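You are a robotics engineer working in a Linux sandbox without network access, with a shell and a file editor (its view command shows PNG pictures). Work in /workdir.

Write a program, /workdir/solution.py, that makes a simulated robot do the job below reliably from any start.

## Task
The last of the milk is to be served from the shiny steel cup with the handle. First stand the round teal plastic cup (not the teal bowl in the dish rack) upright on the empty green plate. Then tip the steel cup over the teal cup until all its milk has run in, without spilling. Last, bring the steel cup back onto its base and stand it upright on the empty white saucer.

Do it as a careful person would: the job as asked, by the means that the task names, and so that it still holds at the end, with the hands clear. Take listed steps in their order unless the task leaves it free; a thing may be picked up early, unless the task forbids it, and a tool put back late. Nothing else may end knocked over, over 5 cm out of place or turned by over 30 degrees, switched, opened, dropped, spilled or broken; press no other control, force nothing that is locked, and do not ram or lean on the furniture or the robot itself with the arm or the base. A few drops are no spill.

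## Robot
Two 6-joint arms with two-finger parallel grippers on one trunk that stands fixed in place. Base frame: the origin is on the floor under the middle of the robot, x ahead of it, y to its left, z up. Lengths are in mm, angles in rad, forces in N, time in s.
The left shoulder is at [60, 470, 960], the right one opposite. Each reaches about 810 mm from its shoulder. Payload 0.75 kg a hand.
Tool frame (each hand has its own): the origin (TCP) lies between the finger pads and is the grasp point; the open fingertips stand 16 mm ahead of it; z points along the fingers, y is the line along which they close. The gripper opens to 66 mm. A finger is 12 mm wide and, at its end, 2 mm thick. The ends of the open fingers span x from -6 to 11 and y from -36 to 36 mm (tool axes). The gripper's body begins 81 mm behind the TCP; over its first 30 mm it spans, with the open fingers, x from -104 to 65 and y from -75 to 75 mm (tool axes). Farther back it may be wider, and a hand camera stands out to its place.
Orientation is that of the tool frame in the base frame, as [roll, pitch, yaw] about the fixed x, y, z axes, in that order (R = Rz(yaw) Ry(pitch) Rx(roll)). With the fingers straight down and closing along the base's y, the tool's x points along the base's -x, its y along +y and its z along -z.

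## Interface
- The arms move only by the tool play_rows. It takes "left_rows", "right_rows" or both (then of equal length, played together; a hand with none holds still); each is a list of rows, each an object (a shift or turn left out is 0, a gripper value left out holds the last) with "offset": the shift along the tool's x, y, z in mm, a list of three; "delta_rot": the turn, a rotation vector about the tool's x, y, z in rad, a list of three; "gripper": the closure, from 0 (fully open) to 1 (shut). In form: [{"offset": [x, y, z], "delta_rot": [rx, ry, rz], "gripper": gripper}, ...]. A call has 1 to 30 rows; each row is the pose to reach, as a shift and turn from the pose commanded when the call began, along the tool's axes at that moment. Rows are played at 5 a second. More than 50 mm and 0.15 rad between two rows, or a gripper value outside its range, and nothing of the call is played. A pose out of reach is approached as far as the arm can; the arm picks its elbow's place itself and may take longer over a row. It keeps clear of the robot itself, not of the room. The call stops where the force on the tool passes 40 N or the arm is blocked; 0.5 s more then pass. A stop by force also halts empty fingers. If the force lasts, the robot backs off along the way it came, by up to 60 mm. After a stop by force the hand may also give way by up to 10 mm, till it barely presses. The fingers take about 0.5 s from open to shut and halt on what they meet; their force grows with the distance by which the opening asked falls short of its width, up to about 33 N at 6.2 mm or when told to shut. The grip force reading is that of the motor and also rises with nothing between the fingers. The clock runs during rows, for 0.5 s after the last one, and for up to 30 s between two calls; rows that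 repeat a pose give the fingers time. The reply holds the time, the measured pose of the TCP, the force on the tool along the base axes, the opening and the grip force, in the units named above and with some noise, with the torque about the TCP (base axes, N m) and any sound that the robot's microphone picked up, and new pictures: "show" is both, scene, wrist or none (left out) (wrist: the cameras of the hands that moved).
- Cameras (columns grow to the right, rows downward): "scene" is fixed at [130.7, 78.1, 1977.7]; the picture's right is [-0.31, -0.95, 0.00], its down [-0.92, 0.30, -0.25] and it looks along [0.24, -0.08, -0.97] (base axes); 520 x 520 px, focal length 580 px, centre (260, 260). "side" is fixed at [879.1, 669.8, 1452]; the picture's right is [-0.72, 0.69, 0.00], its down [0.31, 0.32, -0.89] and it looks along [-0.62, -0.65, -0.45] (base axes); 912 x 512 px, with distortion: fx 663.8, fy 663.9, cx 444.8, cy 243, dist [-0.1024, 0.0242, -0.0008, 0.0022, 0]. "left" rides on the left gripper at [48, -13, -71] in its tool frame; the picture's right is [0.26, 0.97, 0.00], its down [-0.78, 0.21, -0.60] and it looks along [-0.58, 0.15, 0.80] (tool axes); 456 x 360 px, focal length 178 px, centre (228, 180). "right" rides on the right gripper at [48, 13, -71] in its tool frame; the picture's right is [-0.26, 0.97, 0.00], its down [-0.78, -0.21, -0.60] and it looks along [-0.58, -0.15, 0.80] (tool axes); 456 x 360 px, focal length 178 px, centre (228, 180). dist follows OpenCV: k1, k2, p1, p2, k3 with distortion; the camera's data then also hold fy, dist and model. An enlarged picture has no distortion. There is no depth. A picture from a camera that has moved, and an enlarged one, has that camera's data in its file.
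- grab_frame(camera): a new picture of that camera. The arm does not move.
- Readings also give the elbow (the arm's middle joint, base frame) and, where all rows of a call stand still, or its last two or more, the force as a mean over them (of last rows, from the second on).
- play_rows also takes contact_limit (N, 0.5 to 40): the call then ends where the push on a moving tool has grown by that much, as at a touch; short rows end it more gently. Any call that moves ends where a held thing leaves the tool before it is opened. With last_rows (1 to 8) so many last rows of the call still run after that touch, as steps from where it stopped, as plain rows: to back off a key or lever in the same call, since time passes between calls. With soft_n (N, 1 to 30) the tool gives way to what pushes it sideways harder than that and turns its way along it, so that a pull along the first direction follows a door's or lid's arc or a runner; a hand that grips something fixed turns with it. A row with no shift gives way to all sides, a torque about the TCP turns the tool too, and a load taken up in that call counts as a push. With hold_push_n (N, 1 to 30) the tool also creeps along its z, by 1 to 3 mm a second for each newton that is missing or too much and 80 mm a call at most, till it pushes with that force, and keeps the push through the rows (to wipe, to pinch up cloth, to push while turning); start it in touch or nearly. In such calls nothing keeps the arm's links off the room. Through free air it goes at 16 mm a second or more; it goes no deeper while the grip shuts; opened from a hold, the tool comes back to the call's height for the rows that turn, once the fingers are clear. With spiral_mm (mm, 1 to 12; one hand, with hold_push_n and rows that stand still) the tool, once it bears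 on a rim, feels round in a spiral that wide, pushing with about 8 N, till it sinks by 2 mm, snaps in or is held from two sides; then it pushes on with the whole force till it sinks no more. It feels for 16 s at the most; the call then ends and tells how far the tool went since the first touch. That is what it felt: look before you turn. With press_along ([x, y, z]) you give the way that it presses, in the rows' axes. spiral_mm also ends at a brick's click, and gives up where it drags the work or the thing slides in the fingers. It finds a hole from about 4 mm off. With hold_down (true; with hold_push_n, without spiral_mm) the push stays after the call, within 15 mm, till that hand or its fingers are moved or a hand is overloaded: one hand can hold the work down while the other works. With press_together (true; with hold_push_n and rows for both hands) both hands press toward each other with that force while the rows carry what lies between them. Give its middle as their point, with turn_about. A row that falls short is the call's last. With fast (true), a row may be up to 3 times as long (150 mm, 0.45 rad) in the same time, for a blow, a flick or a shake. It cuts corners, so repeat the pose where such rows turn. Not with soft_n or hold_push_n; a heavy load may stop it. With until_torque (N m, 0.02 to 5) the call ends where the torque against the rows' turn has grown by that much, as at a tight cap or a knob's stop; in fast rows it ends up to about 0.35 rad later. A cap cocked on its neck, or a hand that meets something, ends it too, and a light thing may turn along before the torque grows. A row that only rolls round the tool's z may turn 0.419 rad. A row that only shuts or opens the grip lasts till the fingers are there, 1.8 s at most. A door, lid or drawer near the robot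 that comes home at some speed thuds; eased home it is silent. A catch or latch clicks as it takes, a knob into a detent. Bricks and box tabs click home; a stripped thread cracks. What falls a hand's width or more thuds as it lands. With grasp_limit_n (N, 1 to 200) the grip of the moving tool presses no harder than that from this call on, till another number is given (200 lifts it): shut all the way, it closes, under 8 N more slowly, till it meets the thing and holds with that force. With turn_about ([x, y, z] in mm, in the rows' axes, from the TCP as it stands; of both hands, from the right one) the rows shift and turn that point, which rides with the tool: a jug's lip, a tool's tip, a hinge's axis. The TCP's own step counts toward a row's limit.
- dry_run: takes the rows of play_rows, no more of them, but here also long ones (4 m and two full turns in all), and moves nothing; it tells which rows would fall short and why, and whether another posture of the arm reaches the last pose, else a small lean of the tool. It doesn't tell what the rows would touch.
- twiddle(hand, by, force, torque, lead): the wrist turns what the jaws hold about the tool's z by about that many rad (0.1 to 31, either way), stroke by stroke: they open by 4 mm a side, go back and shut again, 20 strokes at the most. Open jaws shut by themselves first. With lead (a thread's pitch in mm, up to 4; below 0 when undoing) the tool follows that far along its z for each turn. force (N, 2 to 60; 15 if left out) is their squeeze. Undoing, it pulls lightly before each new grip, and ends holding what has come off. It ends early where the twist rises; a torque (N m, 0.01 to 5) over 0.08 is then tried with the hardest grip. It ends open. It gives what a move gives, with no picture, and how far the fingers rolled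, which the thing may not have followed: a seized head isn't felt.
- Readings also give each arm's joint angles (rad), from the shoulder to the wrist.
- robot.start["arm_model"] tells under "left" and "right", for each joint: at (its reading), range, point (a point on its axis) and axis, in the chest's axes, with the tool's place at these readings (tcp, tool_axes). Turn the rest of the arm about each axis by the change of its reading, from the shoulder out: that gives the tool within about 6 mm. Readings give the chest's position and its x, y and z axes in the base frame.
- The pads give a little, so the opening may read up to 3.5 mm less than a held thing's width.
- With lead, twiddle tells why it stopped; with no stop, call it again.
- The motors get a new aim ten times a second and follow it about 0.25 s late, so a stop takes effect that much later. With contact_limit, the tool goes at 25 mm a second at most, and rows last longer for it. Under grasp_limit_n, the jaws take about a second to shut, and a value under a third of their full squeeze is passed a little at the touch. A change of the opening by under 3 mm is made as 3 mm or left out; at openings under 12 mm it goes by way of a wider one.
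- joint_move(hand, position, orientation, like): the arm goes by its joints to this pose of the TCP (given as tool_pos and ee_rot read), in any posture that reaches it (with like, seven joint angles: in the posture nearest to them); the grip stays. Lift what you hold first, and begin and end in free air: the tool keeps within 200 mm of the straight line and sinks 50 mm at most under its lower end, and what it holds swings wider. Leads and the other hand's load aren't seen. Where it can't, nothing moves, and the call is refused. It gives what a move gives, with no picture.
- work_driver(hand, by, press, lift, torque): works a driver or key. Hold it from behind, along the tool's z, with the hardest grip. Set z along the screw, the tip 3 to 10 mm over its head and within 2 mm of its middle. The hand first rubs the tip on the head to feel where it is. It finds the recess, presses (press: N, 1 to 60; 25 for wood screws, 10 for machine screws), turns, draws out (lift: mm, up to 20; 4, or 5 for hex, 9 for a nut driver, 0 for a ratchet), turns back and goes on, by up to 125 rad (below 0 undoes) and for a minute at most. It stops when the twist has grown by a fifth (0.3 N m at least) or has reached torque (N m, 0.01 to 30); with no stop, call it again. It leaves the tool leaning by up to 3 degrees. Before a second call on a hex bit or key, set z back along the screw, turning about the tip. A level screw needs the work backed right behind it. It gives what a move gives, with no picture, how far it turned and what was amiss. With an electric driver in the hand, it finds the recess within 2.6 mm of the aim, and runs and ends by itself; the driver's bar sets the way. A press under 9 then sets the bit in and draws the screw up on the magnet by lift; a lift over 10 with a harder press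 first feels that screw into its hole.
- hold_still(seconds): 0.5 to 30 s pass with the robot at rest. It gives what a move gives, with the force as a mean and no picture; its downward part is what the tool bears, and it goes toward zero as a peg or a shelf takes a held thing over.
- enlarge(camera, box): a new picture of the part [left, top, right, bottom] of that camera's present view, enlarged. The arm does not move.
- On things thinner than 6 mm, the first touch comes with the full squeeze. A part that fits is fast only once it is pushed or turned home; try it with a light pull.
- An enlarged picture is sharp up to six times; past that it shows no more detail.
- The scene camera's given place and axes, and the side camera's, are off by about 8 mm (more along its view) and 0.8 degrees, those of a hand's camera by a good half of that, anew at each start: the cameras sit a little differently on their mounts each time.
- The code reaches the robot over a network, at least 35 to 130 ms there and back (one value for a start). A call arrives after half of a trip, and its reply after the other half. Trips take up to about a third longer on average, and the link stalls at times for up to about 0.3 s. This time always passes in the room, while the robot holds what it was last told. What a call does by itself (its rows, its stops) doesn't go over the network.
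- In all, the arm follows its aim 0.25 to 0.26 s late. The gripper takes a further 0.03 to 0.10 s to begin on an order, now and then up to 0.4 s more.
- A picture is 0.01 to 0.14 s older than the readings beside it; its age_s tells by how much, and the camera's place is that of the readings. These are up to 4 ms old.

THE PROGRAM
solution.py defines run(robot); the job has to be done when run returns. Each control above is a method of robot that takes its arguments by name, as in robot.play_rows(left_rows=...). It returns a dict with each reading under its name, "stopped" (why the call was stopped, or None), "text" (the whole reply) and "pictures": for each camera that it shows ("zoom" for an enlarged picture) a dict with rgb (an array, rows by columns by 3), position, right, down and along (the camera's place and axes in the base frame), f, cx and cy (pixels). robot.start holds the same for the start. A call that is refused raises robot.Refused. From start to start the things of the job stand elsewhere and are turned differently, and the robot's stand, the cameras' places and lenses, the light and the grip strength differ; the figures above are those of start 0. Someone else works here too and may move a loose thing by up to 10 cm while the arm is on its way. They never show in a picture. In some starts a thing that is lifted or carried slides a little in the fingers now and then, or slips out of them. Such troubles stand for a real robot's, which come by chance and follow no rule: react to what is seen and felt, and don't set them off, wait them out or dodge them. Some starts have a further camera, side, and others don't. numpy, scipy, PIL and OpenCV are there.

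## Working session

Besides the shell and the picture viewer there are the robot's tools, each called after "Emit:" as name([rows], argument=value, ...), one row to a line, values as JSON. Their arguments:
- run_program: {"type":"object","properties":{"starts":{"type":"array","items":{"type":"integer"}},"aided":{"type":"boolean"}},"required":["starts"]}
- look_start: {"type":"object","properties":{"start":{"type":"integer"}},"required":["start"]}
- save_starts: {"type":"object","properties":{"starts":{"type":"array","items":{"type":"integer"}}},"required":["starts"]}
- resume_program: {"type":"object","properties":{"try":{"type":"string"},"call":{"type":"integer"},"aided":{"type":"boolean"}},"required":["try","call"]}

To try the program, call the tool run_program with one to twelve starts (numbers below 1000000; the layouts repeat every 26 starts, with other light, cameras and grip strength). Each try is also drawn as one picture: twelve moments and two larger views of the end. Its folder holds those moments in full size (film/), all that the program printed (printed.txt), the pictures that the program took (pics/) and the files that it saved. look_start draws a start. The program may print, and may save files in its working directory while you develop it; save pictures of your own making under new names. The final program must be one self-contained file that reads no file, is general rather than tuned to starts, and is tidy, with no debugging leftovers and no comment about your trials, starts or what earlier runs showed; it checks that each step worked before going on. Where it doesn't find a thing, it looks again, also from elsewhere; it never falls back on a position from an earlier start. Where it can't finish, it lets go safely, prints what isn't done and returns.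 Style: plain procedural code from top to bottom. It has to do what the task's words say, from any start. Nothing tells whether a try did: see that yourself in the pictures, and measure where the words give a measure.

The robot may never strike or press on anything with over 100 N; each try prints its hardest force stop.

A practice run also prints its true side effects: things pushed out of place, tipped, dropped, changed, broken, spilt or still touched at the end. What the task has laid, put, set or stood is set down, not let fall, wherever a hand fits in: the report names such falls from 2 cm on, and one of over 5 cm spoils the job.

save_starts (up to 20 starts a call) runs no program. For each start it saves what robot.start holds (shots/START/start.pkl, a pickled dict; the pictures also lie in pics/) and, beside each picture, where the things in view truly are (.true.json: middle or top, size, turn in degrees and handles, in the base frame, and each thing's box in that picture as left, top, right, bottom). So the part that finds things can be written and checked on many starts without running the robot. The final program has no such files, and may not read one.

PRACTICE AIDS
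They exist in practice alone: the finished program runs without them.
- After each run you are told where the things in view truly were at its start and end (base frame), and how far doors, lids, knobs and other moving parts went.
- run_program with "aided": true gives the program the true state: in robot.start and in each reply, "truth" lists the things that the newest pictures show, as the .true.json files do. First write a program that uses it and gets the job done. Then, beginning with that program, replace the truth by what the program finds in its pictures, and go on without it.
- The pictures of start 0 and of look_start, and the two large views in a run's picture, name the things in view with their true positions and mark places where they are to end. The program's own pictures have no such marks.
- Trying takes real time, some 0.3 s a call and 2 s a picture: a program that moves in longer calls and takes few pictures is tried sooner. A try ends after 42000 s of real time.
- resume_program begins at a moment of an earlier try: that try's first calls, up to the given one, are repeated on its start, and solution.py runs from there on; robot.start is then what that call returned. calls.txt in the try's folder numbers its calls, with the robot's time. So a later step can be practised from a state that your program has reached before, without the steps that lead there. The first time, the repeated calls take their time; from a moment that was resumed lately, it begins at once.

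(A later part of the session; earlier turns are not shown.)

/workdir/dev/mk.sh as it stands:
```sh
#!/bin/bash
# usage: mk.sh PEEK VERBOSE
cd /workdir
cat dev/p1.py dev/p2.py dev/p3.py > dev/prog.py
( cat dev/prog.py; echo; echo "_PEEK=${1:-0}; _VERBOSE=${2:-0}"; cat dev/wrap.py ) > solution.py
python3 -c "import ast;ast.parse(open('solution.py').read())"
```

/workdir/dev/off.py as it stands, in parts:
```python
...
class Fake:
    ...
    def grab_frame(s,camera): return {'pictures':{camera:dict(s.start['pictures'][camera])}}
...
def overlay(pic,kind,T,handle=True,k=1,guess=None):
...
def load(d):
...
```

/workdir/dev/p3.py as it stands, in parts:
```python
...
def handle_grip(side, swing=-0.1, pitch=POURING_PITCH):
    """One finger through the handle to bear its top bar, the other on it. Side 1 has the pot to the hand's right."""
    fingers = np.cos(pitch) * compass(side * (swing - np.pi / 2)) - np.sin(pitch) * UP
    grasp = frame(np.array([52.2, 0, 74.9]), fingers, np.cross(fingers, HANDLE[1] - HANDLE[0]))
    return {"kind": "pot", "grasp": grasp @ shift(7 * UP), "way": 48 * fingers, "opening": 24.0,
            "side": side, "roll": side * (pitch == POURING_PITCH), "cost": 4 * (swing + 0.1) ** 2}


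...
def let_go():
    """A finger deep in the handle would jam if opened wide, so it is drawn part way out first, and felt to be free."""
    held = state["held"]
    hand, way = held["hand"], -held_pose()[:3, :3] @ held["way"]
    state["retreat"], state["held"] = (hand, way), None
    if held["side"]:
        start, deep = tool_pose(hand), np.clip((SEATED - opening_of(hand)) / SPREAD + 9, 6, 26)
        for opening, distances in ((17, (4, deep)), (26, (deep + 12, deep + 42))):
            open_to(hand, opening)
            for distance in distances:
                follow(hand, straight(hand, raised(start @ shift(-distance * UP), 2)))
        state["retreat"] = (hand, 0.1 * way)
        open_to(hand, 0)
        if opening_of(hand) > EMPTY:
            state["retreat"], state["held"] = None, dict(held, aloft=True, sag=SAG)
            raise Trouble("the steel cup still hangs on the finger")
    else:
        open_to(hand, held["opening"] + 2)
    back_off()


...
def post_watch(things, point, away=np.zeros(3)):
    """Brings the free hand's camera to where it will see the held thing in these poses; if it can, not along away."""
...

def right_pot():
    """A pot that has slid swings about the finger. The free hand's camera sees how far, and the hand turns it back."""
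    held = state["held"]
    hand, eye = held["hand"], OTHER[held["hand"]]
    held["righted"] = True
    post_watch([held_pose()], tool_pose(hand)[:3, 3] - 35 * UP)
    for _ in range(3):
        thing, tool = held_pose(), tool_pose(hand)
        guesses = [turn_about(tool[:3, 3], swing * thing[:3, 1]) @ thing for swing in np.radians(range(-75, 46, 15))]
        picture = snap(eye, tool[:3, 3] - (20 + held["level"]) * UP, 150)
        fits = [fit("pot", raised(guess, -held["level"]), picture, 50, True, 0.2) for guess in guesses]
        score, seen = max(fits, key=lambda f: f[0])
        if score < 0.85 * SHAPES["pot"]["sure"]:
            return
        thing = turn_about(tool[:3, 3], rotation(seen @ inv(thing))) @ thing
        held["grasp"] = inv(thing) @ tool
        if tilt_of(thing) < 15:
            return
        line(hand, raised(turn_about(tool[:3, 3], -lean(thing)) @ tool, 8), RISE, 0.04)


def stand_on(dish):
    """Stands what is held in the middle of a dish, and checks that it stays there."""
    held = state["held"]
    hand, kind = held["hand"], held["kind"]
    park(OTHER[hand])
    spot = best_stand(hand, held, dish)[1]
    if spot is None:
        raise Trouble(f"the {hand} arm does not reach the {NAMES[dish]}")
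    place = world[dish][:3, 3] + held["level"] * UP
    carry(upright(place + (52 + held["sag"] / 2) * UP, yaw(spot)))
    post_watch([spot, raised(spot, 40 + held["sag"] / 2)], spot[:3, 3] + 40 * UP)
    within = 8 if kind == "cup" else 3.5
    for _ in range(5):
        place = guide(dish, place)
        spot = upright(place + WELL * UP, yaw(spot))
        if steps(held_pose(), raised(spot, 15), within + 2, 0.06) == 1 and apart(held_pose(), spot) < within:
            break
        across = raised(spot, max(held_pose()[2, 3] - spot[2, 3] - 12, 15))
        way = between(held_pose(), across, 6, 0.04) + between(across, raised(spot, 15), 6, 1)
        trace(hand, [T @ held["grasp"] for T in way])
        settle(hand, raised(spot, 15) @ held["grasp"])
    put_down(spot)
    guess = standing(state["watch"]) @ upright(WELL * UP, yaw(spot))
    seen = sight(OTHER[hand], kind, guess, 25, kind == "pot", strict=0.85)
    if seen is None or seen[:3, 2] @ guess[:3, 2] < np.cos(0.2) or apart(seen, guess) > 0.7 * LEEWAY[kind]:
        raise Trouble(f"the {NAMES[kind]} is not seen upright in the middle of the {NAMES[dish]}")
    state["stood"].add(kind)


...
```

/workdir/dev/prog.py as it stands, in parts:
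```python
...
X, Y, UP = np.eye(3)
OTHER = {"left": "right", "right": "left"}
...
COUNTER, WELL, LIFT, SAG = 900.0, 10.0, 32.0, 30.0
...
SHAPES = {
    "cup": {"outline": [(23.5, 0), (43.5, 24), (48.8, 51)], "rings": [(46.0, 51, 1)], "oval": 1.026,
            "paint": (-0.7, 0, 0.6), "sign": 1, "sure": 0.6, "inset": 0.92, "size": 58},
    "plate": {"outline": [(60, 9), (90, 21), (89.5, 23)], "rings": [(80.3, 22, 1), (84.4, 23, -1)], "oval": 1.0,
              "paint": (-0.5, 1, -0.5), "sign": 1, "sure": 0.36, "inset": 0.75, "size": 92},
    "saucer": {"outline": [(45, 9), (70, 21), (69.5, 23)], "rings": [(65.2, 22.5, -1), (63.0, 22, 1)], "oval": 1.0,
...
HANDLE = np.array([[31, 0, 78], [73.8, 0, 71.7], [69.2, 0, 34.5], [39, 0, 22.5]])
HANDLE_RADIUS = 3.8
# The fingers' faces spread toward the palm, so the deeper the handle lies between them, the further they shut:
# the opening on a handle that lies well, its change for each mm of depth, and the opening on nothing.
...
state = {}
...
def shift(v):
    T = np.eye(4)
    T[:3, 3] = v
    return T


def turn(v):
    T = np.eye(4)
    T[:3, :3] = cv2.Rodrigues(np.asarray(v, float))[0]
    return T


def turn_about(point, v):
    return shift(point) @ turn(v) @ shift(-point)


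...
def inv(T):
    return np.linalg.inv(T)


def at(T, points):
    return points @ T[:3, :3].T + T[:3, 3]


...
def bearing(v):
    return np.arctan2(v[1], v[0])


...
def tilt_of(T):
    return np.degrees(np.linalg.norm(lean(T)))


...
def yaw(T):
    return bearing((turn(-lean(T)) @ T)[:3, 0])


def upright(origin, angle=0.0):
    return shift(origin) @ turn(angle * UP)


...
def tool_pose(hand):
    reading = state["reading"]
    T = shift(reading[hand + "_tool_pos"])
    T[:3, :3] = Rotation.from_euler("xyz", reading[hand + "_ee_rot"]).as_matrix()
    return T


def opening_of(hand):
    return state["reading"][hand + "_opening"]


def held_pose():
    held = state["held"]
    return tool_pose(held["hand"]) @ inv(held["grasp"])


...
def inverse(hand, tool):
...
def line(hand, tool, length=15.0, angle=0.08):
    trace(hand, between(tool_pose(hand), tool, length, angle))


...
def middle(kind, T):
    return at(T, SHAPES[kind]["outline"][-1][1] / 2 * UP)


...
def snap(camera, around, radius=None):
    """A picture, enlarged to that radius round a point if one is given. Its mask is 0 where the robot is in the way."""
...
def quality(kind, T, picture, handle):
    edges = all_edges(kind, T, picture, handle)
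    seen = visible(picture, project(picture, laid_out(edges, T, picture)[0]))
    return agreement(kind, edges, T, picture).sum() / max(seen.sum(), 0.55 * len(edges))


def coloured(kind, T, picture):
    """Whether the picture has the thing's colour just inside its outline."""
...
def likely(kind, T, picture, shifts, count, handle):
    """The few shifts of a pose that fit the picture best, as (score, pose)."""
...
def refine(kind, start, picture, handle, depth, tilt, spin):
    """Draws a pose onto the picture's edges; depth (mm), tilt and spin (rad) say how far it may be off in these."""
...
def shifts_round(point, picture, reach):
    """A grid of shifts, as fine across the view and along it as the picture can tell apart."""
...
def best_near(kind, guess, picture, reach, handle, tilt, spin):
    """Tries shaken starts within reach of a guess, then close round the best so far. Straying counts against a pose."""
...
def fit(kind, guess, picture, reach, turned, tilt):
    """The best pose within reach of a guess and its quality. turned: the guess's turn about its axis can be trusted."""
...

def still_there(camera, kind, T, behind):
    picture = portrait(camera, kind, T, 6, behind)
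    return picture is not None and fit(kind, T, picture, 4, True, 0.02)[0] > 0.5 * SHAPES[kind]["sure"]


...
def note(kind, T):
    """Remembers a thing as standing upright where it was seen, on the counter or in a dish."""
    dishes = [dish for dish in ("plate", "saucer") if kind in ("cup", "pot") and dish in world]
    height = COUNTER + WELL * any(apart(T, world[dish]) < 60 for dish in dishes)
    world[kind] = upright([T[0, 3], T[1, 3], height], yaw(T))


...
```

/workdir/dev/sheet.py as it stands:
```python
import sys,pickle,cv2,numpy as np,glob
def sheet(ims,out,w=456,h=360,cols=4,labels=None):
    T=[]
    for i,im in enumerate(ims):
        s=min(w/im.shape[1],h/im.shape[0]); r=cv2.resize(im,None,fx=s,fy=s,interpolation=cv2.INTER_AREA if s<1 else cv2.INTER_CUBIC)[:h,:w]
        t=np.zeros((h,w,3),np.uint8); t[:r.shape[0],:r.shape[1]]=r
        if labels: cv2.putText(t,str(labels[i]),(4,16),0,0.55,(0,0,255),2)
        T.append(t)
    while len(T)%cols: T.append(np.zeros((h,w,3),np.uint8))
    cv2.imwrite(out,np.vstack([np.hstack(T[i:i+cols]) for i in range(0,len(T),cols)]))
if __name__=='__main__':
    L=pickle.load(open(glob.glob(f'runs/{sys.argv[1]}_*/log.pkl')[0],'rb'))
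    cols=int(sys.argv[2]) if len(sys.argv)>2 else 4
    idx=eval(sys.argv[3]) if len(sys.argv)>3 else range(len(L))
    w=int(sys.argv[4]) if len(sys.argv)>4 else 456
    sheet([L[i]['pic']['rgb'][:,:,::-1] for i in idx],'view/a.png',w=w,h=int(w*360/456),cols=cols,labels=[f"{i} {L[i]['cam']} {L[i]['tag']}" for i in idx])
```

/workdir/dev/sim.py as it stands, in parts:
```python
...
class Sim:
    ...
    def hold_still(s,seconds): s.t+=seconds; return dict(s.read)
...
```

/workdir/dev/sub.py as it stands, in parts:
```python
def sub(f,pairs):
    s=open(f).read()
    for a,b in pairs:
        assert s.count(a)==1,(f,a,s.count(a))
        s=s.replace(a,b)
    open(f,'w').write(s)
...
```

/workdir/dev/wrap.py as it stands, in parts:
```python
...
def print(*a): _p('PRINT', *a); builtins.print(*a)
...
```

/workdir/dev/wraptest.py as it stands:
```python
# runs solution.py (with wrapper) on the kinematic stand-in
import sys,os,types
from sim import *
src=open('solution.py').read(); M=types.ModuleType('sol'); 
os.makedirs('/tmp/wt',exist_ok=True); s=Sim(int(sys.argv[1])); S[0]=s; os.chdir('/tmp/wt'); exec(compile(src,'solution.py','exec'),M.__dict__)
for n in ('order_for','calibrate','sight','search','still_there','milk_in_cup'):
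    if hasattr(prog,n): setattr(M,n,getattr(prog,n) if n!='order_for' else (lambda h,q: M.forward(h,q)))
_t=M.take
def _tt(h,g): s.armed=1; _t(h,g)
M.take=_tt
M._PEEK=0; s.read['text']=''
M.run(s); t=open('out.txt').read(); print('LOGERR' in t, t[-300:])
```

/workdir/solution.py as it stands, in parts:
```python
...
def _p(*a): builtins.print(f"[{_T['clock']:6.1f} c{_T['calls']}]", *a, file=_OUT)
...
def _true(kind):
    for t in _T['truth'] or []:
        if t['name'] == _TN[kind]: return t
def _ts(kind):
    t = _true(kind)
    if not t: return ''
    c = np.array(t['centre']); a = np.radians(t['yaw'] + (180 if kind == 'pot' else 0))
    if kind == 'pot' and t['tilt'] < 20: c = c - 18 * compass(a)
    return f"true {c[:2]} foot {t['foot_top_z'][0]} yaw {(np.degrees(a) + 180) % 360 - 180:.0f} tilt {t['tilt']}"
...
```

```bash
cd /workdir; export OMP_NUM_THREADS=1 PYTHONPATH=$PYTHONPATH:dev; cat > dev/h2.py <<'E'
from off import *
from sheet import sheet
import itertools
np.set_printoptions(precision=0, suppress=True)
ims=[];lab=[]
for d in sys.argv[1:]:
    L=load(d); es=[(i,e) for i,e in enumerate(L) if e['tag']=='right_pot' and e['kind']]
    for clock,g in itertools.groupby(es,key=lambda x:x[1]['clock']):
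        g=list(g); i,e=max(g,key=lambda x:x[1]['score']); t=[t for t in e['truth'] if t['name']=='milk pot']
        hand=OTHER[e['cam']]; state['reading']=e['read']; q=np.degrees(inverse(hand,tool_pose(hand)))
        print(d[-3:],clock,f"best {e['score']:.2f} tilt {tilt_of(e['T']):.0f} true {t[0]['tilt'] if t else None}",' '.join(f"{x['score']:.2f}/{tilt_of(x['T']):.0f}" for _,x in g),'q',q,'o',opening_of(hand))
        ims.append(overlay(e['pic'],'pot',e['T'])); lab.append(f"{d[-3:]} {clock:.0f} {e['score']:.2f}")
sheet(ims,'view/a.png',w=320,h=253,cols=5,labels=lab)
E
python3 dev/h2.py 065_start173 065_start174 065_start179 065_start170
```

```text
173 147.7 best 0.43 tilt 45 true 42 0.24/75 0.23/69 0.43/45 0.32/25 0.38/13 0.41/18 0.29/25 0.30/33 0.31/39 q [ 22.  -1. 117.  83.  62. -30.] o 7.3
173 158.9 best 0.53 tilt 14 true 12 0.25/79 0.27/66 0.37/39 0.39/34 0.38/22 0.36/9 0.53/14 0.48/12 0.26/51 q [ 30. -11. 122.  78.  37. -61.] o 6.8
173 345.1 best 0.59 tilt 88 true 84 0.59/88 0.55/84 0.34/35 0.30/28 0.38/7 0.39/2 0.33/8 0.32/31 0.27/39 q [ 64.  30.  78.  85.  25. -15.] o 9.2
174 150.8 best 0.52 tilt 27 true 32 0.34/76 0.31/59 0.49/30 0.50/31 0.52/27 0.44/13 0.43/16 0.37/43 0.36/55 q [-44.  16.  94. -83.  31.  14.] o 13.4
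174 160.2 best 0.67 tilt 8 true 5 0.35/81 0.42/54 0.46/52 0.62/16 0.67/8 0.64/8 0.67/8 0.34/21 0.30/36 q [ -47.   14.   99. -108.   21.   62.] o 13.4
174 342.2 best 0.54 tilt 79 true 85 0.54/79 0.31/58 0.29/59 0.18/27 0.28/12 0.25/9 0.39/18 0.22/26 0.25/44 q [  6.   1. 122. -62.  95.  52.] o 6.2
174 358.7 best 0.66 tilt 13 true 15 0.19/83 0.24/68 0.23/47 0.22/31 0.66/13 0.64/16 0.24/10 0.20/28 0.22/42 q [  8.  16. 130. -84. 112. 142.] o 6.2
179 143.6 best 0.59 tilt 78 true 84 0.59/78 0.46/67 0.43/56 0.37/27 0.25/15 0.31/8 0.31/18 0.24/31 0.35/51 q [-52.  24.  81. -83.  25.  11.] o 7.3
179 157.9 best 0.51 tilt 16 true 9 0.33/77 0.27/59 0.36/41 0.37/28 0.51/16 0.51/16 0.49/16 0.30/33 0.26/55 q [ -57.   23.   91. -164.   25.  165.] o 7.3
170 142.1 best 0.67 tilt 86 true 84 0.67/86 0.41/67 0.31/37 0.31/26 0.29/27 0.35/8 0.47/26 0.51/39 0.41/55 q [-57.   7. 107. 100.  31. -29.] o 9.1
```

View /workdir/view/a.png

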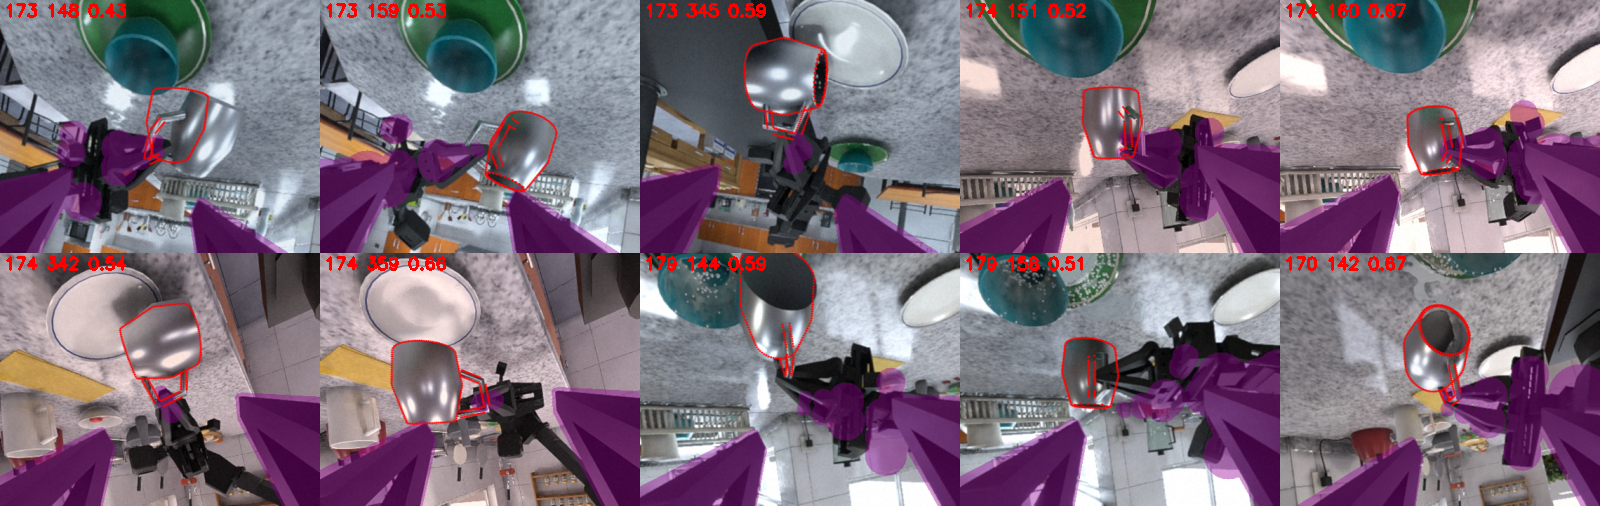

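```bash
cd /workdir; export OMP_NUM_THREADS=1 PYTHONPATH=$PYTHONPATH:dev; python3 - <<'E'
s=open('dev/p3.py').read()
a=s.index('def right_pot():'); b=s.index('def stand_on(dish):')
s=s[:a]+'''def right_pot():
    """A pot that has slid swings about the finger. The free hand's camera sees how far, and the wrist rolls it back.

    What lean is then left is too little to tip it over when it is stood down, so it counts as upright.
    """
    held, thing, swings = state["held"], held_pose(), np.radians(range(-90, 31, 15))
    hand, eye = held["hand"], OTHER[held["hand"]]
    held["righted"] = True
    post_watch([thing], tool_pose(hand)[:3, 3] - 35 * UP)
    for _ in range(4):
        tool, seen_from_eye = tool_pose(hand), shift(-held["level"] * UP)
        picture = snap(eye, at(seen_from_eye, tool[:3, 3]) - 20 * UP, 150)
        guesses = [seen_from_eye @ turn_about(tool[:3, 3], swing * thing[:3, 1]) @ thing for swing in swings]
        score, seen = max((fit("pot", guess, picture, 50, True, 0.2) for guess in guesses), key=lambda f: f[0])
        roll = (bearing(tool[2, :3]) - bearing(seen[:3, 2] @ tool[:3, :3]) + np.pi) % (2 * np.pi) - np.pi
        if score < 0.85 * SHAPES["pot"]["sure"] or abs(roll) < 0.2:
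            return
        line(hand, tool @ turn(np.clip(roll, -0.6, 0.6) * UP), 5, 0.04)
        thing = shift(tool_pose(hand)[:3, 3] - tool[:3, 3]) @ thing
        held["grasp"] = inv(thing) @ tool_pose(hand)


'''+s[b:]
s=s.replace('dict(held, aloft=True, sag=SAG)','dict(held, aloft=True, sag=SAG, righted=False)').replace('seen_from_eye','to_eye')
open('dev/p3.py','w').write(s)
E
grep -A1 "calibrate" runs/062_start52020/out.txt | cut -c1-80; grep "opening .* level" runs/062_start52020/out.txt | cut -c1-100
cat > dev/x/res1.py <<'E'

# ======================= resume with a rebuilt state =======================
_WHEN = ()
_run3 = run
def calibrate(hand):
    state['lens'][hand]['position'] = np.array(_LENS[hand])
    if hand == 'right':
        for k, p in (('plate', (345, -194)), ('saucer', (329, 118)), ('cup', (347, -192)), ('pot', (470, 84))): note(k, upright(np.r_[p, 900.], np.radians(-75)))
        state['area'] = [np.array(p, float) for p in ((345, -194), (329, 118), (567, -185), (554, 61))]
        g = handle_grip(-1); state['held'] = dict(g, hand='right', level=0.0, width=5.0, aloft=True, sag=SAG, righted=False); _T['hand'] = 'right'
def run(robot):
    class R:
        Refused = robot.Refused
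        def __getattr__(s, n): return getattr(robot, n)
    r = R(); r.start = dict(robot.hold_still(seconds=0.5)); r.start['pictures'] = {c: robot.grab_frame(camera=c)['pictures'][c] for c in ('left', 'right', 'scene', 'side')}
    _run3(r)
E
python3 - <<'E'
import re
t=open('runs/062_start52020/out.txt').read()
m=re.findall(r'calibrate (\w+)\n.*?-> \[(.*?)\]',t)
open('dev/x/res1.py','a').write('_LENS = '+repr({h:[float(x) for x in v.split()] for h,v in m})+'\n')
E
tail -1 dev/x/res1.py; dev/mk.sh 0 0; cat dev/x/induce.py dev/x/res1.py >> solution.py; awk 'length>120' dev/prog.py | wc -l
```

```text
[   0.0 c0] calibrate right
[   5.1 c4]   -> [ 44.2   8.8 -69.4]
[   5.1 c4] calibrate left
[   9.3 c8]   -> [ 39.8  -9.6 -65.4]
[  42.5 c36]   -> opening 3.1 level -0.4 grasp off [ 1.1 -0.6 -0.7]
[ 128.2 c90]   -> opening 10.8 level -0.9 grasp off [ 3.7 -2.9  0.7]
[ 179.0 c119]   -> opening 5.3 level -2.6 grasp off [ 0.8 -3.7  1.3]
_LENS = {'right': [44.2, 8.8, -69.4], 'left': [39.8, -9.6, -65.4]}
0
```

Emit:
resume_program(try="061_start52020", call=130, aided=true)

```text
start 52020: the program ran to its end; ended at 1193 s after 704 calls; force stops 0; side effects: milk pot tipped; spilled 39 ml or g; something was spilt; picture: runs/066_start52020/film.png
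truly, at the start (base frame, mm): plastic cup middle [567.0, -185.0, 925.0], turned -131.0 degrees; bread plate middle [345.0, -194.0, 911.0], turned -105.0 degrees; milk pot middle [554.0, 61.0, 942.0], turned -115.0 degrees; saucer middle [329.0, 118.0, 911.0], turned -151.0 degrees; pestle middle [620.0, 580.0, 970.0], turned -90.0 degrees; strawberry middle [625.0, 414.0, 917.0], turned -91.0 degrees; fruit dish middle [640.0, 410.0, 921.0], turned -90.0 degrees
truly, at the end (base frame, mm): plastic cup middle [347.0, -192.0, 934.0], turned -115.0 degrees; bread plate middle [345.0, -194.0, 911.0], turned -105.0 degrees; milk pot middle [482.0, 6.0, 932.0], turned 52.0 degrees; saucer middle [329.0, 118.0, 911.0], turned -151.0 degrees; pestle middle [620.0, 580.0, 970.0], turned -90.0 degrees; strawberry middle [625.0, 414.0, 917.0], turned -91.0 degrees; fruit dish middle [640.0, 410.0, 921.0], turned -90.0 degrees; wiping cloth middle [564.0, 250.0, 901.0], its own corners [[516.0, 351.0, 901.0], [514.0, 153.0, 901.0], [519.0, 150.0, 903.0], [517.0, 349.0, 904.0]], 53% lying open; strawberry middle [657.0, 410.0, 920.0], turned -90.0 degrees
truly, parts that move: blender dial turns from 0 (shut) to 120 (open) degrees: 0 at the start, 0 to 0 on the way, 0 at the end
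Trying again, because the steel cup is not to be seen standing on the counter
Trying again, because the steel cup is not to be seen standing on the counter
Trying again, because the steel cup is not to be seen standing on the counter
Trying again, because the steel cup is not where it was
Trying again, because the steel cup is not to be seen standing on the counter
Trying again, because the steel cup is not to be seen standing on the counter
Trying again, because the steel cup is not where it was
Trying again, because the steel cup is not to be seen standing on the counter
Trying again, because the steel cup is not to be seen standing on the counter
Trying again, because the steel cup is not to be seen standing on the counter
Trying again, because the steel cup is not to be seen standing on the counter
Trying again, because the steel cup is not where it was
Not done: the milk is not poured; the steel cup does not stand on the saucer
```

```bash
cd /workdir; export OMP_NUM_THREADS=1 PYTHONPATH=$PYTHONPATH:dev; grep "RIGHTED\|LETGO\|carry\|put_down" runs/066_start52020/out.txt | cut -c1-120 | head -6; python3 dev/h2.py 066_start52020; python3 - <<'E'
from off import *
from sheet import sheet
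L=load('066_start52020'); es=[e for e in L if e['tag']=='right_pot' and e['kind']]
e=max(es[:9],key=lambda e:e['score'])
ims=[overlay(e['pic'],'pot',e['T']), overlay(e['pic'],'pot',None,guess=es[2]['guess'])]
ims+=[x['pic']['rgb'][:,:,::-1] for x in L if x['tag'] in('righted','before letgo')][:2]
sheet(ims,'view/a.png',w=400,h=316,cols=4,labels=['best','guess -60','righted','before letgo'])
E
```

```text
[ 211.5 c4]    !! RIGHTED  -141 tilt 55 believed 3 7.1
[ 222.3 c5] carry [458.4  40.5 962. ] yaw -75 lean [0. 0.]
[ 233.5 c10] put_down [458.4  40.5 900. ] yaw -75 lean [0. 0.]
[ 279.1 c58]    !! LETGO  -137 tilt 74 ->  -128 tilt 86Traceback (most recent call last):
  File "/workdir/dev/h2.py", line 13, in <module>
    sheet(ims,'view/a.png',w=320,h=253,cols=5,labels=lab)
    ~~~~~^^^^^^^^^^^^^^^^^^^^^^^^^^^^^^^^^^^^^^^^^^^^^^^^
  File "/workdir/dev/sheet.py", line 10, in sheet
    cv2.imwrite(out,np.vstack([np.hstack(T[i:i+cols]) for i in range(0,len(T),cols)]))
                    ~~~~~~~~~^^^^^^^^^^^^^^^^^^^^^^^^^^^^^^^^^^^^^^^^^^^^^^^^^^^^^^^^
    return _nx.concatenate(arrs, 0, dtype=dtype, casting=casting)
           ~~~~~~~~~~~~~~~^^^^^^^^^^^^^^^^^^^^^^^^^^^^^^^^^^^^^^^
ValueError: need at least one array to concatenate
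Traceback (most recent call last):
  File "<stdin>", line 4, in <module>
ValueError: max() iterable argument is empty
```

View /workdir/view/a.png

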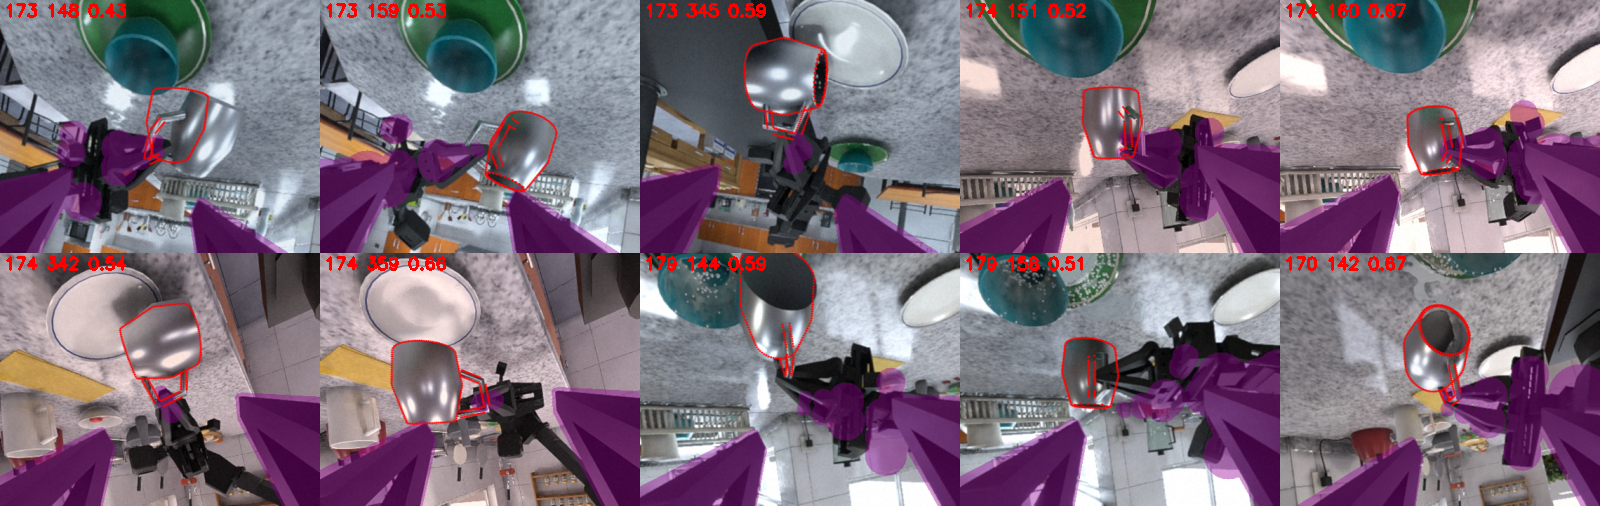

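```bash
cd /workdir; export OMP_NUM_THREADS=1 PYTHONPATH=$PYTHONPATH:dev; sed -i "s/e\['tag'\]=='right_pot'/e['tag'] in ('right_pot','<genexpr>')/" dev/h2.py; python3 dev/h2.py 066_start52020; sed -n 5,8p runs/066_start52020/out.txt | cut -c1-130; python3 - <<'E'
from off import *
from sheet import sheet
L=load('066_start52020'); es=[e for e in L if e['tag']=='<genexpr>' and e['kind']]
e=max(es[:9],key=lambda e:e['score'])
ims=[overlay(e['pic'],'pot',e['T']), overlay(e['pic'],'pot',es[2]['guess']), e['pic']['rgb'][:,:,::-1]]
sheet(ims,'view/a.png',w=456,h=360,cols=3,labels=['best','guess -60','plain'])
E
```

```text
020 211.5 best 0.50 tilt 7 true 54 0.32/92 0.44/75 0.26/58 0.28/41 0.29/34 0.41/1 0.50/7 0.39/35 0.37/39 q [ 66.  -2. 118. -82.  60.  33.] o 7.1
[ 211.5 c2]   -> left [ 365.1    2.  1143.1] q=[-45.3  18.2  62.5 -37.6  67.1  52.8]
[ 211.5 c3]   #0 <genexpr> left pot 0.32 [ 333.6 -220.6 1000. ] yaw -94 lean [-91.2  11.8] moved [-31.1  19.5  -7.5] true [ 402. -
[ 211.5 c3]   #1 <genexpr> left pot 0.44 [ 429.1 -248.5  996.3] yaw -84 lean [-73.3 -13.3] moved [ 63.1 -25.1   5. ] true [ 402. -
[ 211.5 c3]   #2 <genexpr> left pot 0.26 [ 346.1 -195.4  954.6] yaw -96 lean [-57.   9.] moved [-21.7   7.6 -25.4] true [ 402. -16
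```

View /workdir/view/a.png

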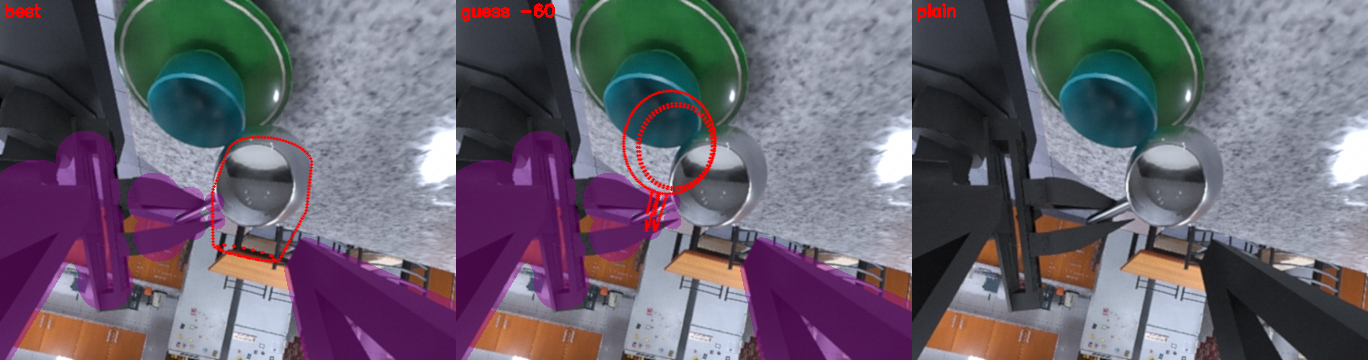

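```bash
cd /workdir; export OMP_NUM_THREADS=1 PYTHONPATH=$PYTHONPATH:dev; cat > dev/h3.py <<'E'
from off import *
from sheet import sheet
import itertools, glob
np.set_printoptions(precision=0, suppress=True)
def cases():
    out=[]
    for d in ('065_start173','065_start174','065_start179','065_start170','066_start52020'):
        L=load(d); es=[e for e in L if e['tag'] in ('right_pot','<genexpr>') and e['kind']]
        for clock,g in itertools.groupby(es,key=lambda x:x['clock']):
            g=list(g); e=g[6 if d[2]=='6' else 5]; t=[t for t in e['truth'] if t['name']=='milk pot']
            out.append((d[-3:]+' %d'%clock,e,t[0]['tilt']))
    for d in sorted(glob.glob('runs/059*')):
        L=load(d[5:]); es=[e for e in L if e['tag']=='guide' and e['kind']=='pot' and e['args'][0]>60]
        for e in es[:2]: out.append((d[-3:]+' plain',e,round(tilt_of(e['T']))))
    return out
def hanging(picture, thing, tool, level):
    point = tool[:3,3] - (30+level)*UP
    shifts, fits = shifts_round(point, picture, 75), []
    for swing in np.radians(range(-90, 31, 15)):
        found=[]
        for aside in (-0.2, 0, 0.2):
            T = thing @ turn([aside,0,0]) @ turn(swing*Y)
            found += likely('pot', shift(point - middle('pot', T)) @ T, picture, shifts, 1, False)
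        T = best_near('pot', max(found,key=lambda f:f[0])[1], picture, 8, False, 0.2, 0.01)
        fits.append((quality('pot', T, picture, False) * (1 if coloured('pot',T,picture) else 0.7), T))
    return fits
if __name__=='__main__':
    ims=[];lab=[]
    for name,e,true in cases():
        state['reading']=e['read']; tool=tool_pose(OTHER[e['cam']]); pic=dict(e['pic']); t=time.time()
        fits=hanging(pic,e['guess'],tool,0); s,T=max(fits,key=lambda f:f[0])
        rival=max([q for q,U in fits if U[:3,2]@T[:3,2]<np.cos(0.5)])
        p=at(inv(T),tool[:3,3])
        print(name,f'true {true} got {tilt_of(T):.0f} q {s:.2f} rival {rival:.2f} r {np.hypot(*p[:2]):.0f} h {p[2]:.0f} {time.time()-t:.0f}s', '<<<' if abs(true-tilt_of(T))>15 else '')
        if 'plain' not in name or abs(true-tilt_of(T))>15: ims.append(overlay(pic,'pot',T,handle=False)); lab.append(name)
    sheet(ims,'view/a.png',w=266,h=210,cols=6,labels=lab)
E
python3 dev/h3.py
```

```text
173 147 true 42 got 32 q 0.63 rival 0.45 r 61 h 76 4s 
173 158 true 12 got 13 q 0.66 rival 0.50 r 65 h 72 4s 
173 345 true 84 got 89 q 0.78 rival 0.47 r 88 h 72 4s 
174 150 true 32 got 87 q 0.41 rival 0.38 r 64 h 59 4s <<<
174 160 true 5 got 13 q 0.70 rival 0.58 r 53 h 58 3s 
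174 342 true 85 got 12 q 0.62 rival 0.50 r 70 h 29 4s <<<
174 358 true 15 got 14 q 0.64 rival 0.41 r 70 h 61 4s 
179 143 true 84 got 83 q 0.66 rival 0.47 r 118 h 62 4s 
179 157 true 9 got 14 q 0.46 rival 0.41 r 11 h 53 4s 
170 142 true 84 got 86 q 0.68 rival 0.48 r 77 h 61 5s 
020 211 true 54 got 32 q 0.51 rival 0.45 r 69 h 40 5s <<<
142 plain true 3 got 3 q 0.67 rival 0.47 r 36 h 69 5s 
142 plain true 6 got 6 q 0.72 rival 0.43 r 40 h 68 5s 
152 plain true 6 got 6 q 0.71 rival 0.43 r 29 h 103 4s 
152 plain true 9 got 10 q 0.79 rival 0.57 r 42 h 115 5s 
155 plain true 3 got 3 q 0.74 rival 0.35 r 50 h 84 4s 
155 plain true 4 got 4 q 0.77 rival 0.45 r 55 h 74 4s 
158 plain true 5 got 35 q 0.53 rival 0.47 r 48 h 55 5s <<<
158 plain true 5 got 4 q 0.77 rival 0.49 r 45 h 79 5s 
161 plain true 5 got 11 q 0.69 rival 0.43 r 39 h 105 5s 
161 plain true 9 got 9 q 0.81 rival 0.48 r 49 h 91 4s 
164 plain true 7 got 6 q 0.77 rival 0.50 r 56 h 68 4s 
164 plain true 5 got 5 q 0.79 rival 0.47 r 51 h 55 6s 
170 plain true 4 got 4 q 0.72 rival 0.40 r 52 h 80 5s 
170 plain true 4 got 4 q 0.84 rival 0.65 r 45 h 80 5s 
172 plain true 1 got 1 q 0.82 rival 0.64 r 44 h 76 5s 
172 plain true 6 got 6 q 0.70 rival 0.45 r 49 h 77 6s 
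173 plain true 5 got 6 q 0.73 rival 0.51 r 42 h 100 5s 
173 plain true 5 got 3 q 0.54 rival 0.41 r 32 h 94 6s 
174 plain true 4 got 4 q 0.72 rival 0.37 r 55 h 77 5s 
174 plain true 4 got 3 q 0.74 rival 0.48 r 54 h 75 5s 
177 plain true 2 got 3 q 0.76 rival 0.39 r 45 h 58 5s 
177 plain true 9 got 9 q 0.86 rival 0.59 r 34 h 62 7s 
179 plain true 5 got 3 q 0.41 rival 0.35 r 62 h 56 6s 
179 plain true 7 got 8 q 0.77 rival 0.47 r 49 h 86 7s 
```

```bash
cd /workdir; export OMP_NUM_THREADS=1 PYTHONPATH=$PYTHONPATH:dev; python3 - <<'E'
s=open('dev/h3.py').read()
a=s.index('def hanging'); b=s.index("if __name__")
s=s[:a]+'''def hanging(picture, thing, tool, level):
    point = tool[:3,3] - (30+level)*UP
    shifts, found = shifts_round(point, picture, 70), []
    for swing in np.radians(range(-90, 31, 10)):
        for aside in (-0.45, -0.22, 0, 0.22, 0.45):
            T = thing @ turn([aside,0,0]) @ turn(swing*Y)
            for _, T in likely('pot', shift(point - middle('pot', T)) @ T, picture, shifts, 2, False):
                T = refine('pot', T, picture, False, 15, 0.15, 0.01)
                found.append((quality('pot', T, picture, False), T))
    fits=[]
    for _, T in sorted(found, key=lambda f: -f[0])[:8]:
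        T = best_near('pot', T, picture, 6, False, 0.15, 0.01)
        fits.append((quality('pot', T, picture, False) * (1 if coloured('pot',T,picture) else 0.7), T))
    return fits+found
'''+s[b:]
s=s.replace("print(name,","('plain' in name and abs(true-tilt_of(T))<15 and s>0.6) or print(name,")
open('dev/h3.py','w').write(s)
E
python3 dev/h3.py
```

```text
173 147 true 42 got 45 q 0.66 rival 0.54 r 70 h 61 8s 
173 158 true 12 got 13 q 0.66 rival 0.50 r 65 h 72 9s 
173 345 true 84 got 89 q 0.78 rival 0.51 r 88 h 72 11s 
174 150 true 32 got 28 q 0.57 rival 0.42 r 58 h 69 9s 
174 160 true 5 got 13 q 0.70 rival 0.49 r 53 h 58 9s 
174 342 true 85 got 83 q 0.63 rival 0.57 r 71 h 60 8s 
174 358 true 15 got 14 q 0.68 rival 0.40 r 71 h 61 9s 
179 143 true 84 got 82 q 0.64 rival 0.44 r 109 h 70 9s 
179 157 true 9 got 13 q 0.46 rival 0.42 r 11 h 53 8s 
170 142 true 84 got 86 q 0.69 rival 0.48 r 77 h 61 12s 
020 211 true 54 got 33 q 0.51 rival 0.50 r 68 h 39 12s <<<
```

View /workdir/view/a.png

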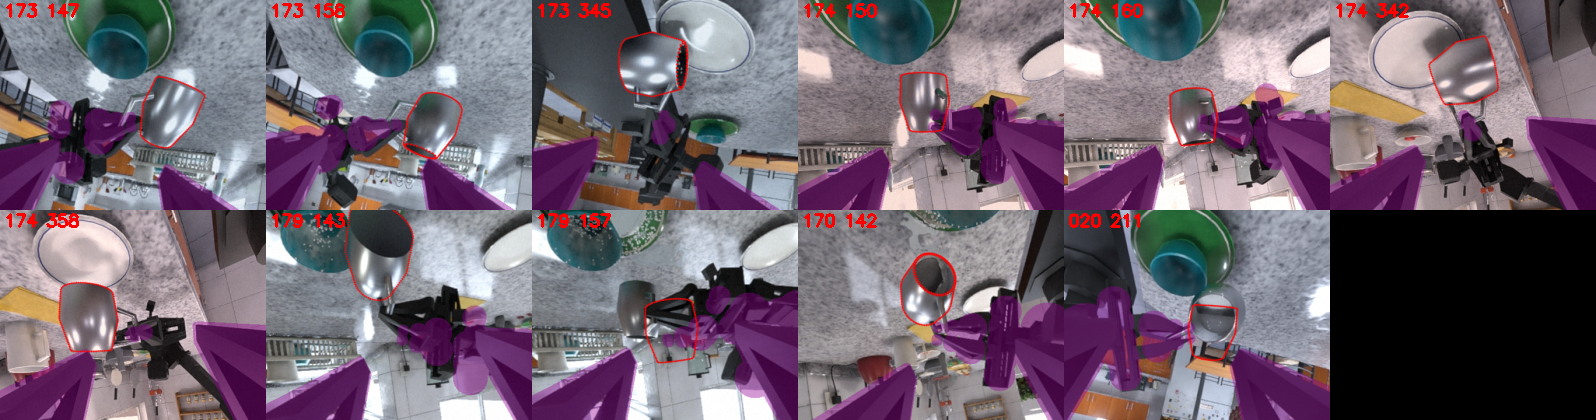

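```bash
cd /workdir; export OMP_NUM_THREADS=1 PYTHONPATH=$PYTHONPATH:dev; python3 - <<'E'
s=open('dev/p3.py').read()
a=s.index('def right_pot():'); b=s.index('def stand_on(dish):')
s=s[:a]+'''def right_pot():
    """A pot that has slid swings about the finger. The free hand's camera sees how far, and the wrist rolls it back.

    What lean is then left is too little to tip it over when it is stood down, so it counts as upright.
    """
    held, thing = state["held"], held_pose()
    hand, eye = held["hand"], OTHER[held["hand"]]
    held["righted"], seen, away = True, None, thing[:3, 0]
    for _ in range(6):
        tool = tool_pose(hand)
        fingers = tool[:3, 3] - held["level"] * UP
        if seen is None:
            post_watch([held_pose()], fingers - 35 * UP, 3 * away)
            away = tool_pose(eye)[:3, 2]
        seen = sight_swung(eye, thing, fingers)
        if seen is None:
            continue
        seen = inv(tool) @ seen
        roll = (bearing(tool[2, :3]) - bearing(seen[:3, 2]) + np.pi) % (2 * np.pi) - np.pi
        if abs(roll) < 0.2:
            return
        line(hand, tool @ turn(np.clip(roll, -0.6, 0.6) * UP), 5, 0.04)
        pot = upright(tool[:3, 3], yaw(tool @ turn(roll * UP) @ seen)) @ shift(-HANDLE_CORNER)
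        held["grasp"] = inv(pot) @ tool_pose(hand)


'''+s[b:]
open('dev/p3.py','w').write(s)
from sub import sub
sub('dev/p2.py',[('''def still_there(''','''def sight_swung(camera, pot, fingers):
    """The pose of a pot that may have swung far about the fingers on its handle, or None."""
    point = fingers - 30 * UP
    picture = snap(camera, point, 150)
    shifts, found = shifts_round(point, picture, 70), []
    for swing in np.radians(range(-90, 31, 10)):
        for aside in (-0.45, -0.22, 0, 0.22, 0.45):
            T = pot @ turn(aside * X) @ turn(swing * Y)
            starts = likely("pot", shift(point - middle("pot", T)) @ T, picture, shifts, 2, False)
            found += [refine("pot", start, picture, False, 15, 0.15, 0.01) for _, start in starts]
    found.sort(key=lambda T: quality("pot", T, picture, False))
    found = [best_near("pot", T, picture, 6, False, 0.15, 0.01) for T in found[-8:]]
    score, T = max(((quality("pot", T, picture, False), T) for T in found), key=lambda f: f[0])
    return T @ turn(bearing(at(inv(T), fingers)) * UP) if score > 1.1 * SHAPES["pot"]["sure"] else None


def still_there(''')])
sub('dev/p1.py',[('''HANDLE_RADIUS = 3.8
''','''HANDLE_RADIUS, HANDLE_CORNER = 3.8, np.array([62.0, 0, 66])
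''')])
E
cat >> dev/x/induce.py <<'E'
_ss = sight_swung
def sight_swung(camera, pot, fingers):
    keep = {}; global snap
    old = snap
    def snap(*a): keep['p'] = old(*a); return keep['p']
    try: T = _ss(camera, pot, fingers)
    finally: snap = old
    pic = {k: v for k, v in keep['p'].items() if isinstance(k, str)}; pic['mask'] = pic['mask'].astype(np.uint8)
    q = 0 if T is None else quality('pot', T, keep['p'], False)
    _LOG.append(dict(pic=pic, cam=camera, kind='pot', guess=pot, T=T, score=q, tag='swung', truth=_T['truth'], clock=_T['clock'], fingers=fingers))
    _p(f'   !! SWUNG #{len(_LOG) - 1} {q:.2f}', None if T is None else round(tilt_of(T)), 'true', _ts('pot').split('tilt')[-1])
    return T
_KINDS = [(16, 4), (18, 3), (15, 5), (21, 2)]
_find = find
def find(kind):
    t = _true('pot')
    if t and t['tilt'] > 60 and not state['held']: raise SystemError('pot lies on its side: test over')
    _find(kind)
E
dev/mk.sh 0 0; python3 dev/wraptest.py 3 2>&1 | tail -2; cat dev/x/induce.py dev/x/res1.py >> solution.py; awk 'length>120' dev/prog.py | wc -l
```

```text
[   0.0 c106] end; pictures 0

0
```

Emit:
resume_program(try="061_start52020", call=130, aided=true)

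```text
start 52020: the program ran to its end; ended at 504 s after 165 calls; force stops 0; side effects: spilled 21 ml or g; something was spilt; picture: runs/067_start52020/film.png
truly, at the start (base frame, mm): plastic cup middle [567.0, -185.0, 925.0], turned -131.0 degrees; bread plate middle [345.0, -194.0, 911.0], turned -105.0 degrees; milk pot middle [554.0, 61.0, 942.0], turned -115.0 degrees; saucer middle [329.0, 118.0, 911.0], turned -151.0 degrees; pestle middle [620.0, 580.0, 970.0], turned -90.0 degrees; strawberry middle [625.0, 414.0, 917.0], turned -91.0 degrees; fruit dish middle [640.0, 410.0, 921.0], turned -90.0 degrees
truly, at the end (base frame, mm): plastic cup middle [347.0, -192.0, 934.0], turned -115.0 degrees; bread plate middle [345.0, -194.0, 911.0], turned -105.0 degrees; milk pot middle [320.0, 113.0, 951.0], turned 49.0 degrees; saucer middle [329.0, 118.0, 911.0], turned -151.0 degrees; pestle middle [620.0, 580.0, 970.0], turned -90.0 degrees; strawberry middle [625.0, 414.0, 917.0], turned -91.0 degrees; fruit dish middle [640.0, 410.0, 921.0], turned -90.0 degrees; wiping cloth middle [564.0, 250.0, 901.0], its own corners [[516.0, 351.0, 901.0], [514.0, 153.0, 901.0], [519.0, 150.0, 903.0], [517.0, 349.0, 904.0]], 53% lying open; strawberry middle [657.0, 410.0, 920.0], turned -90.0 degrees
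Not done: the steel cup has been emptied, but no milk is to be seen in the teal cup.
```

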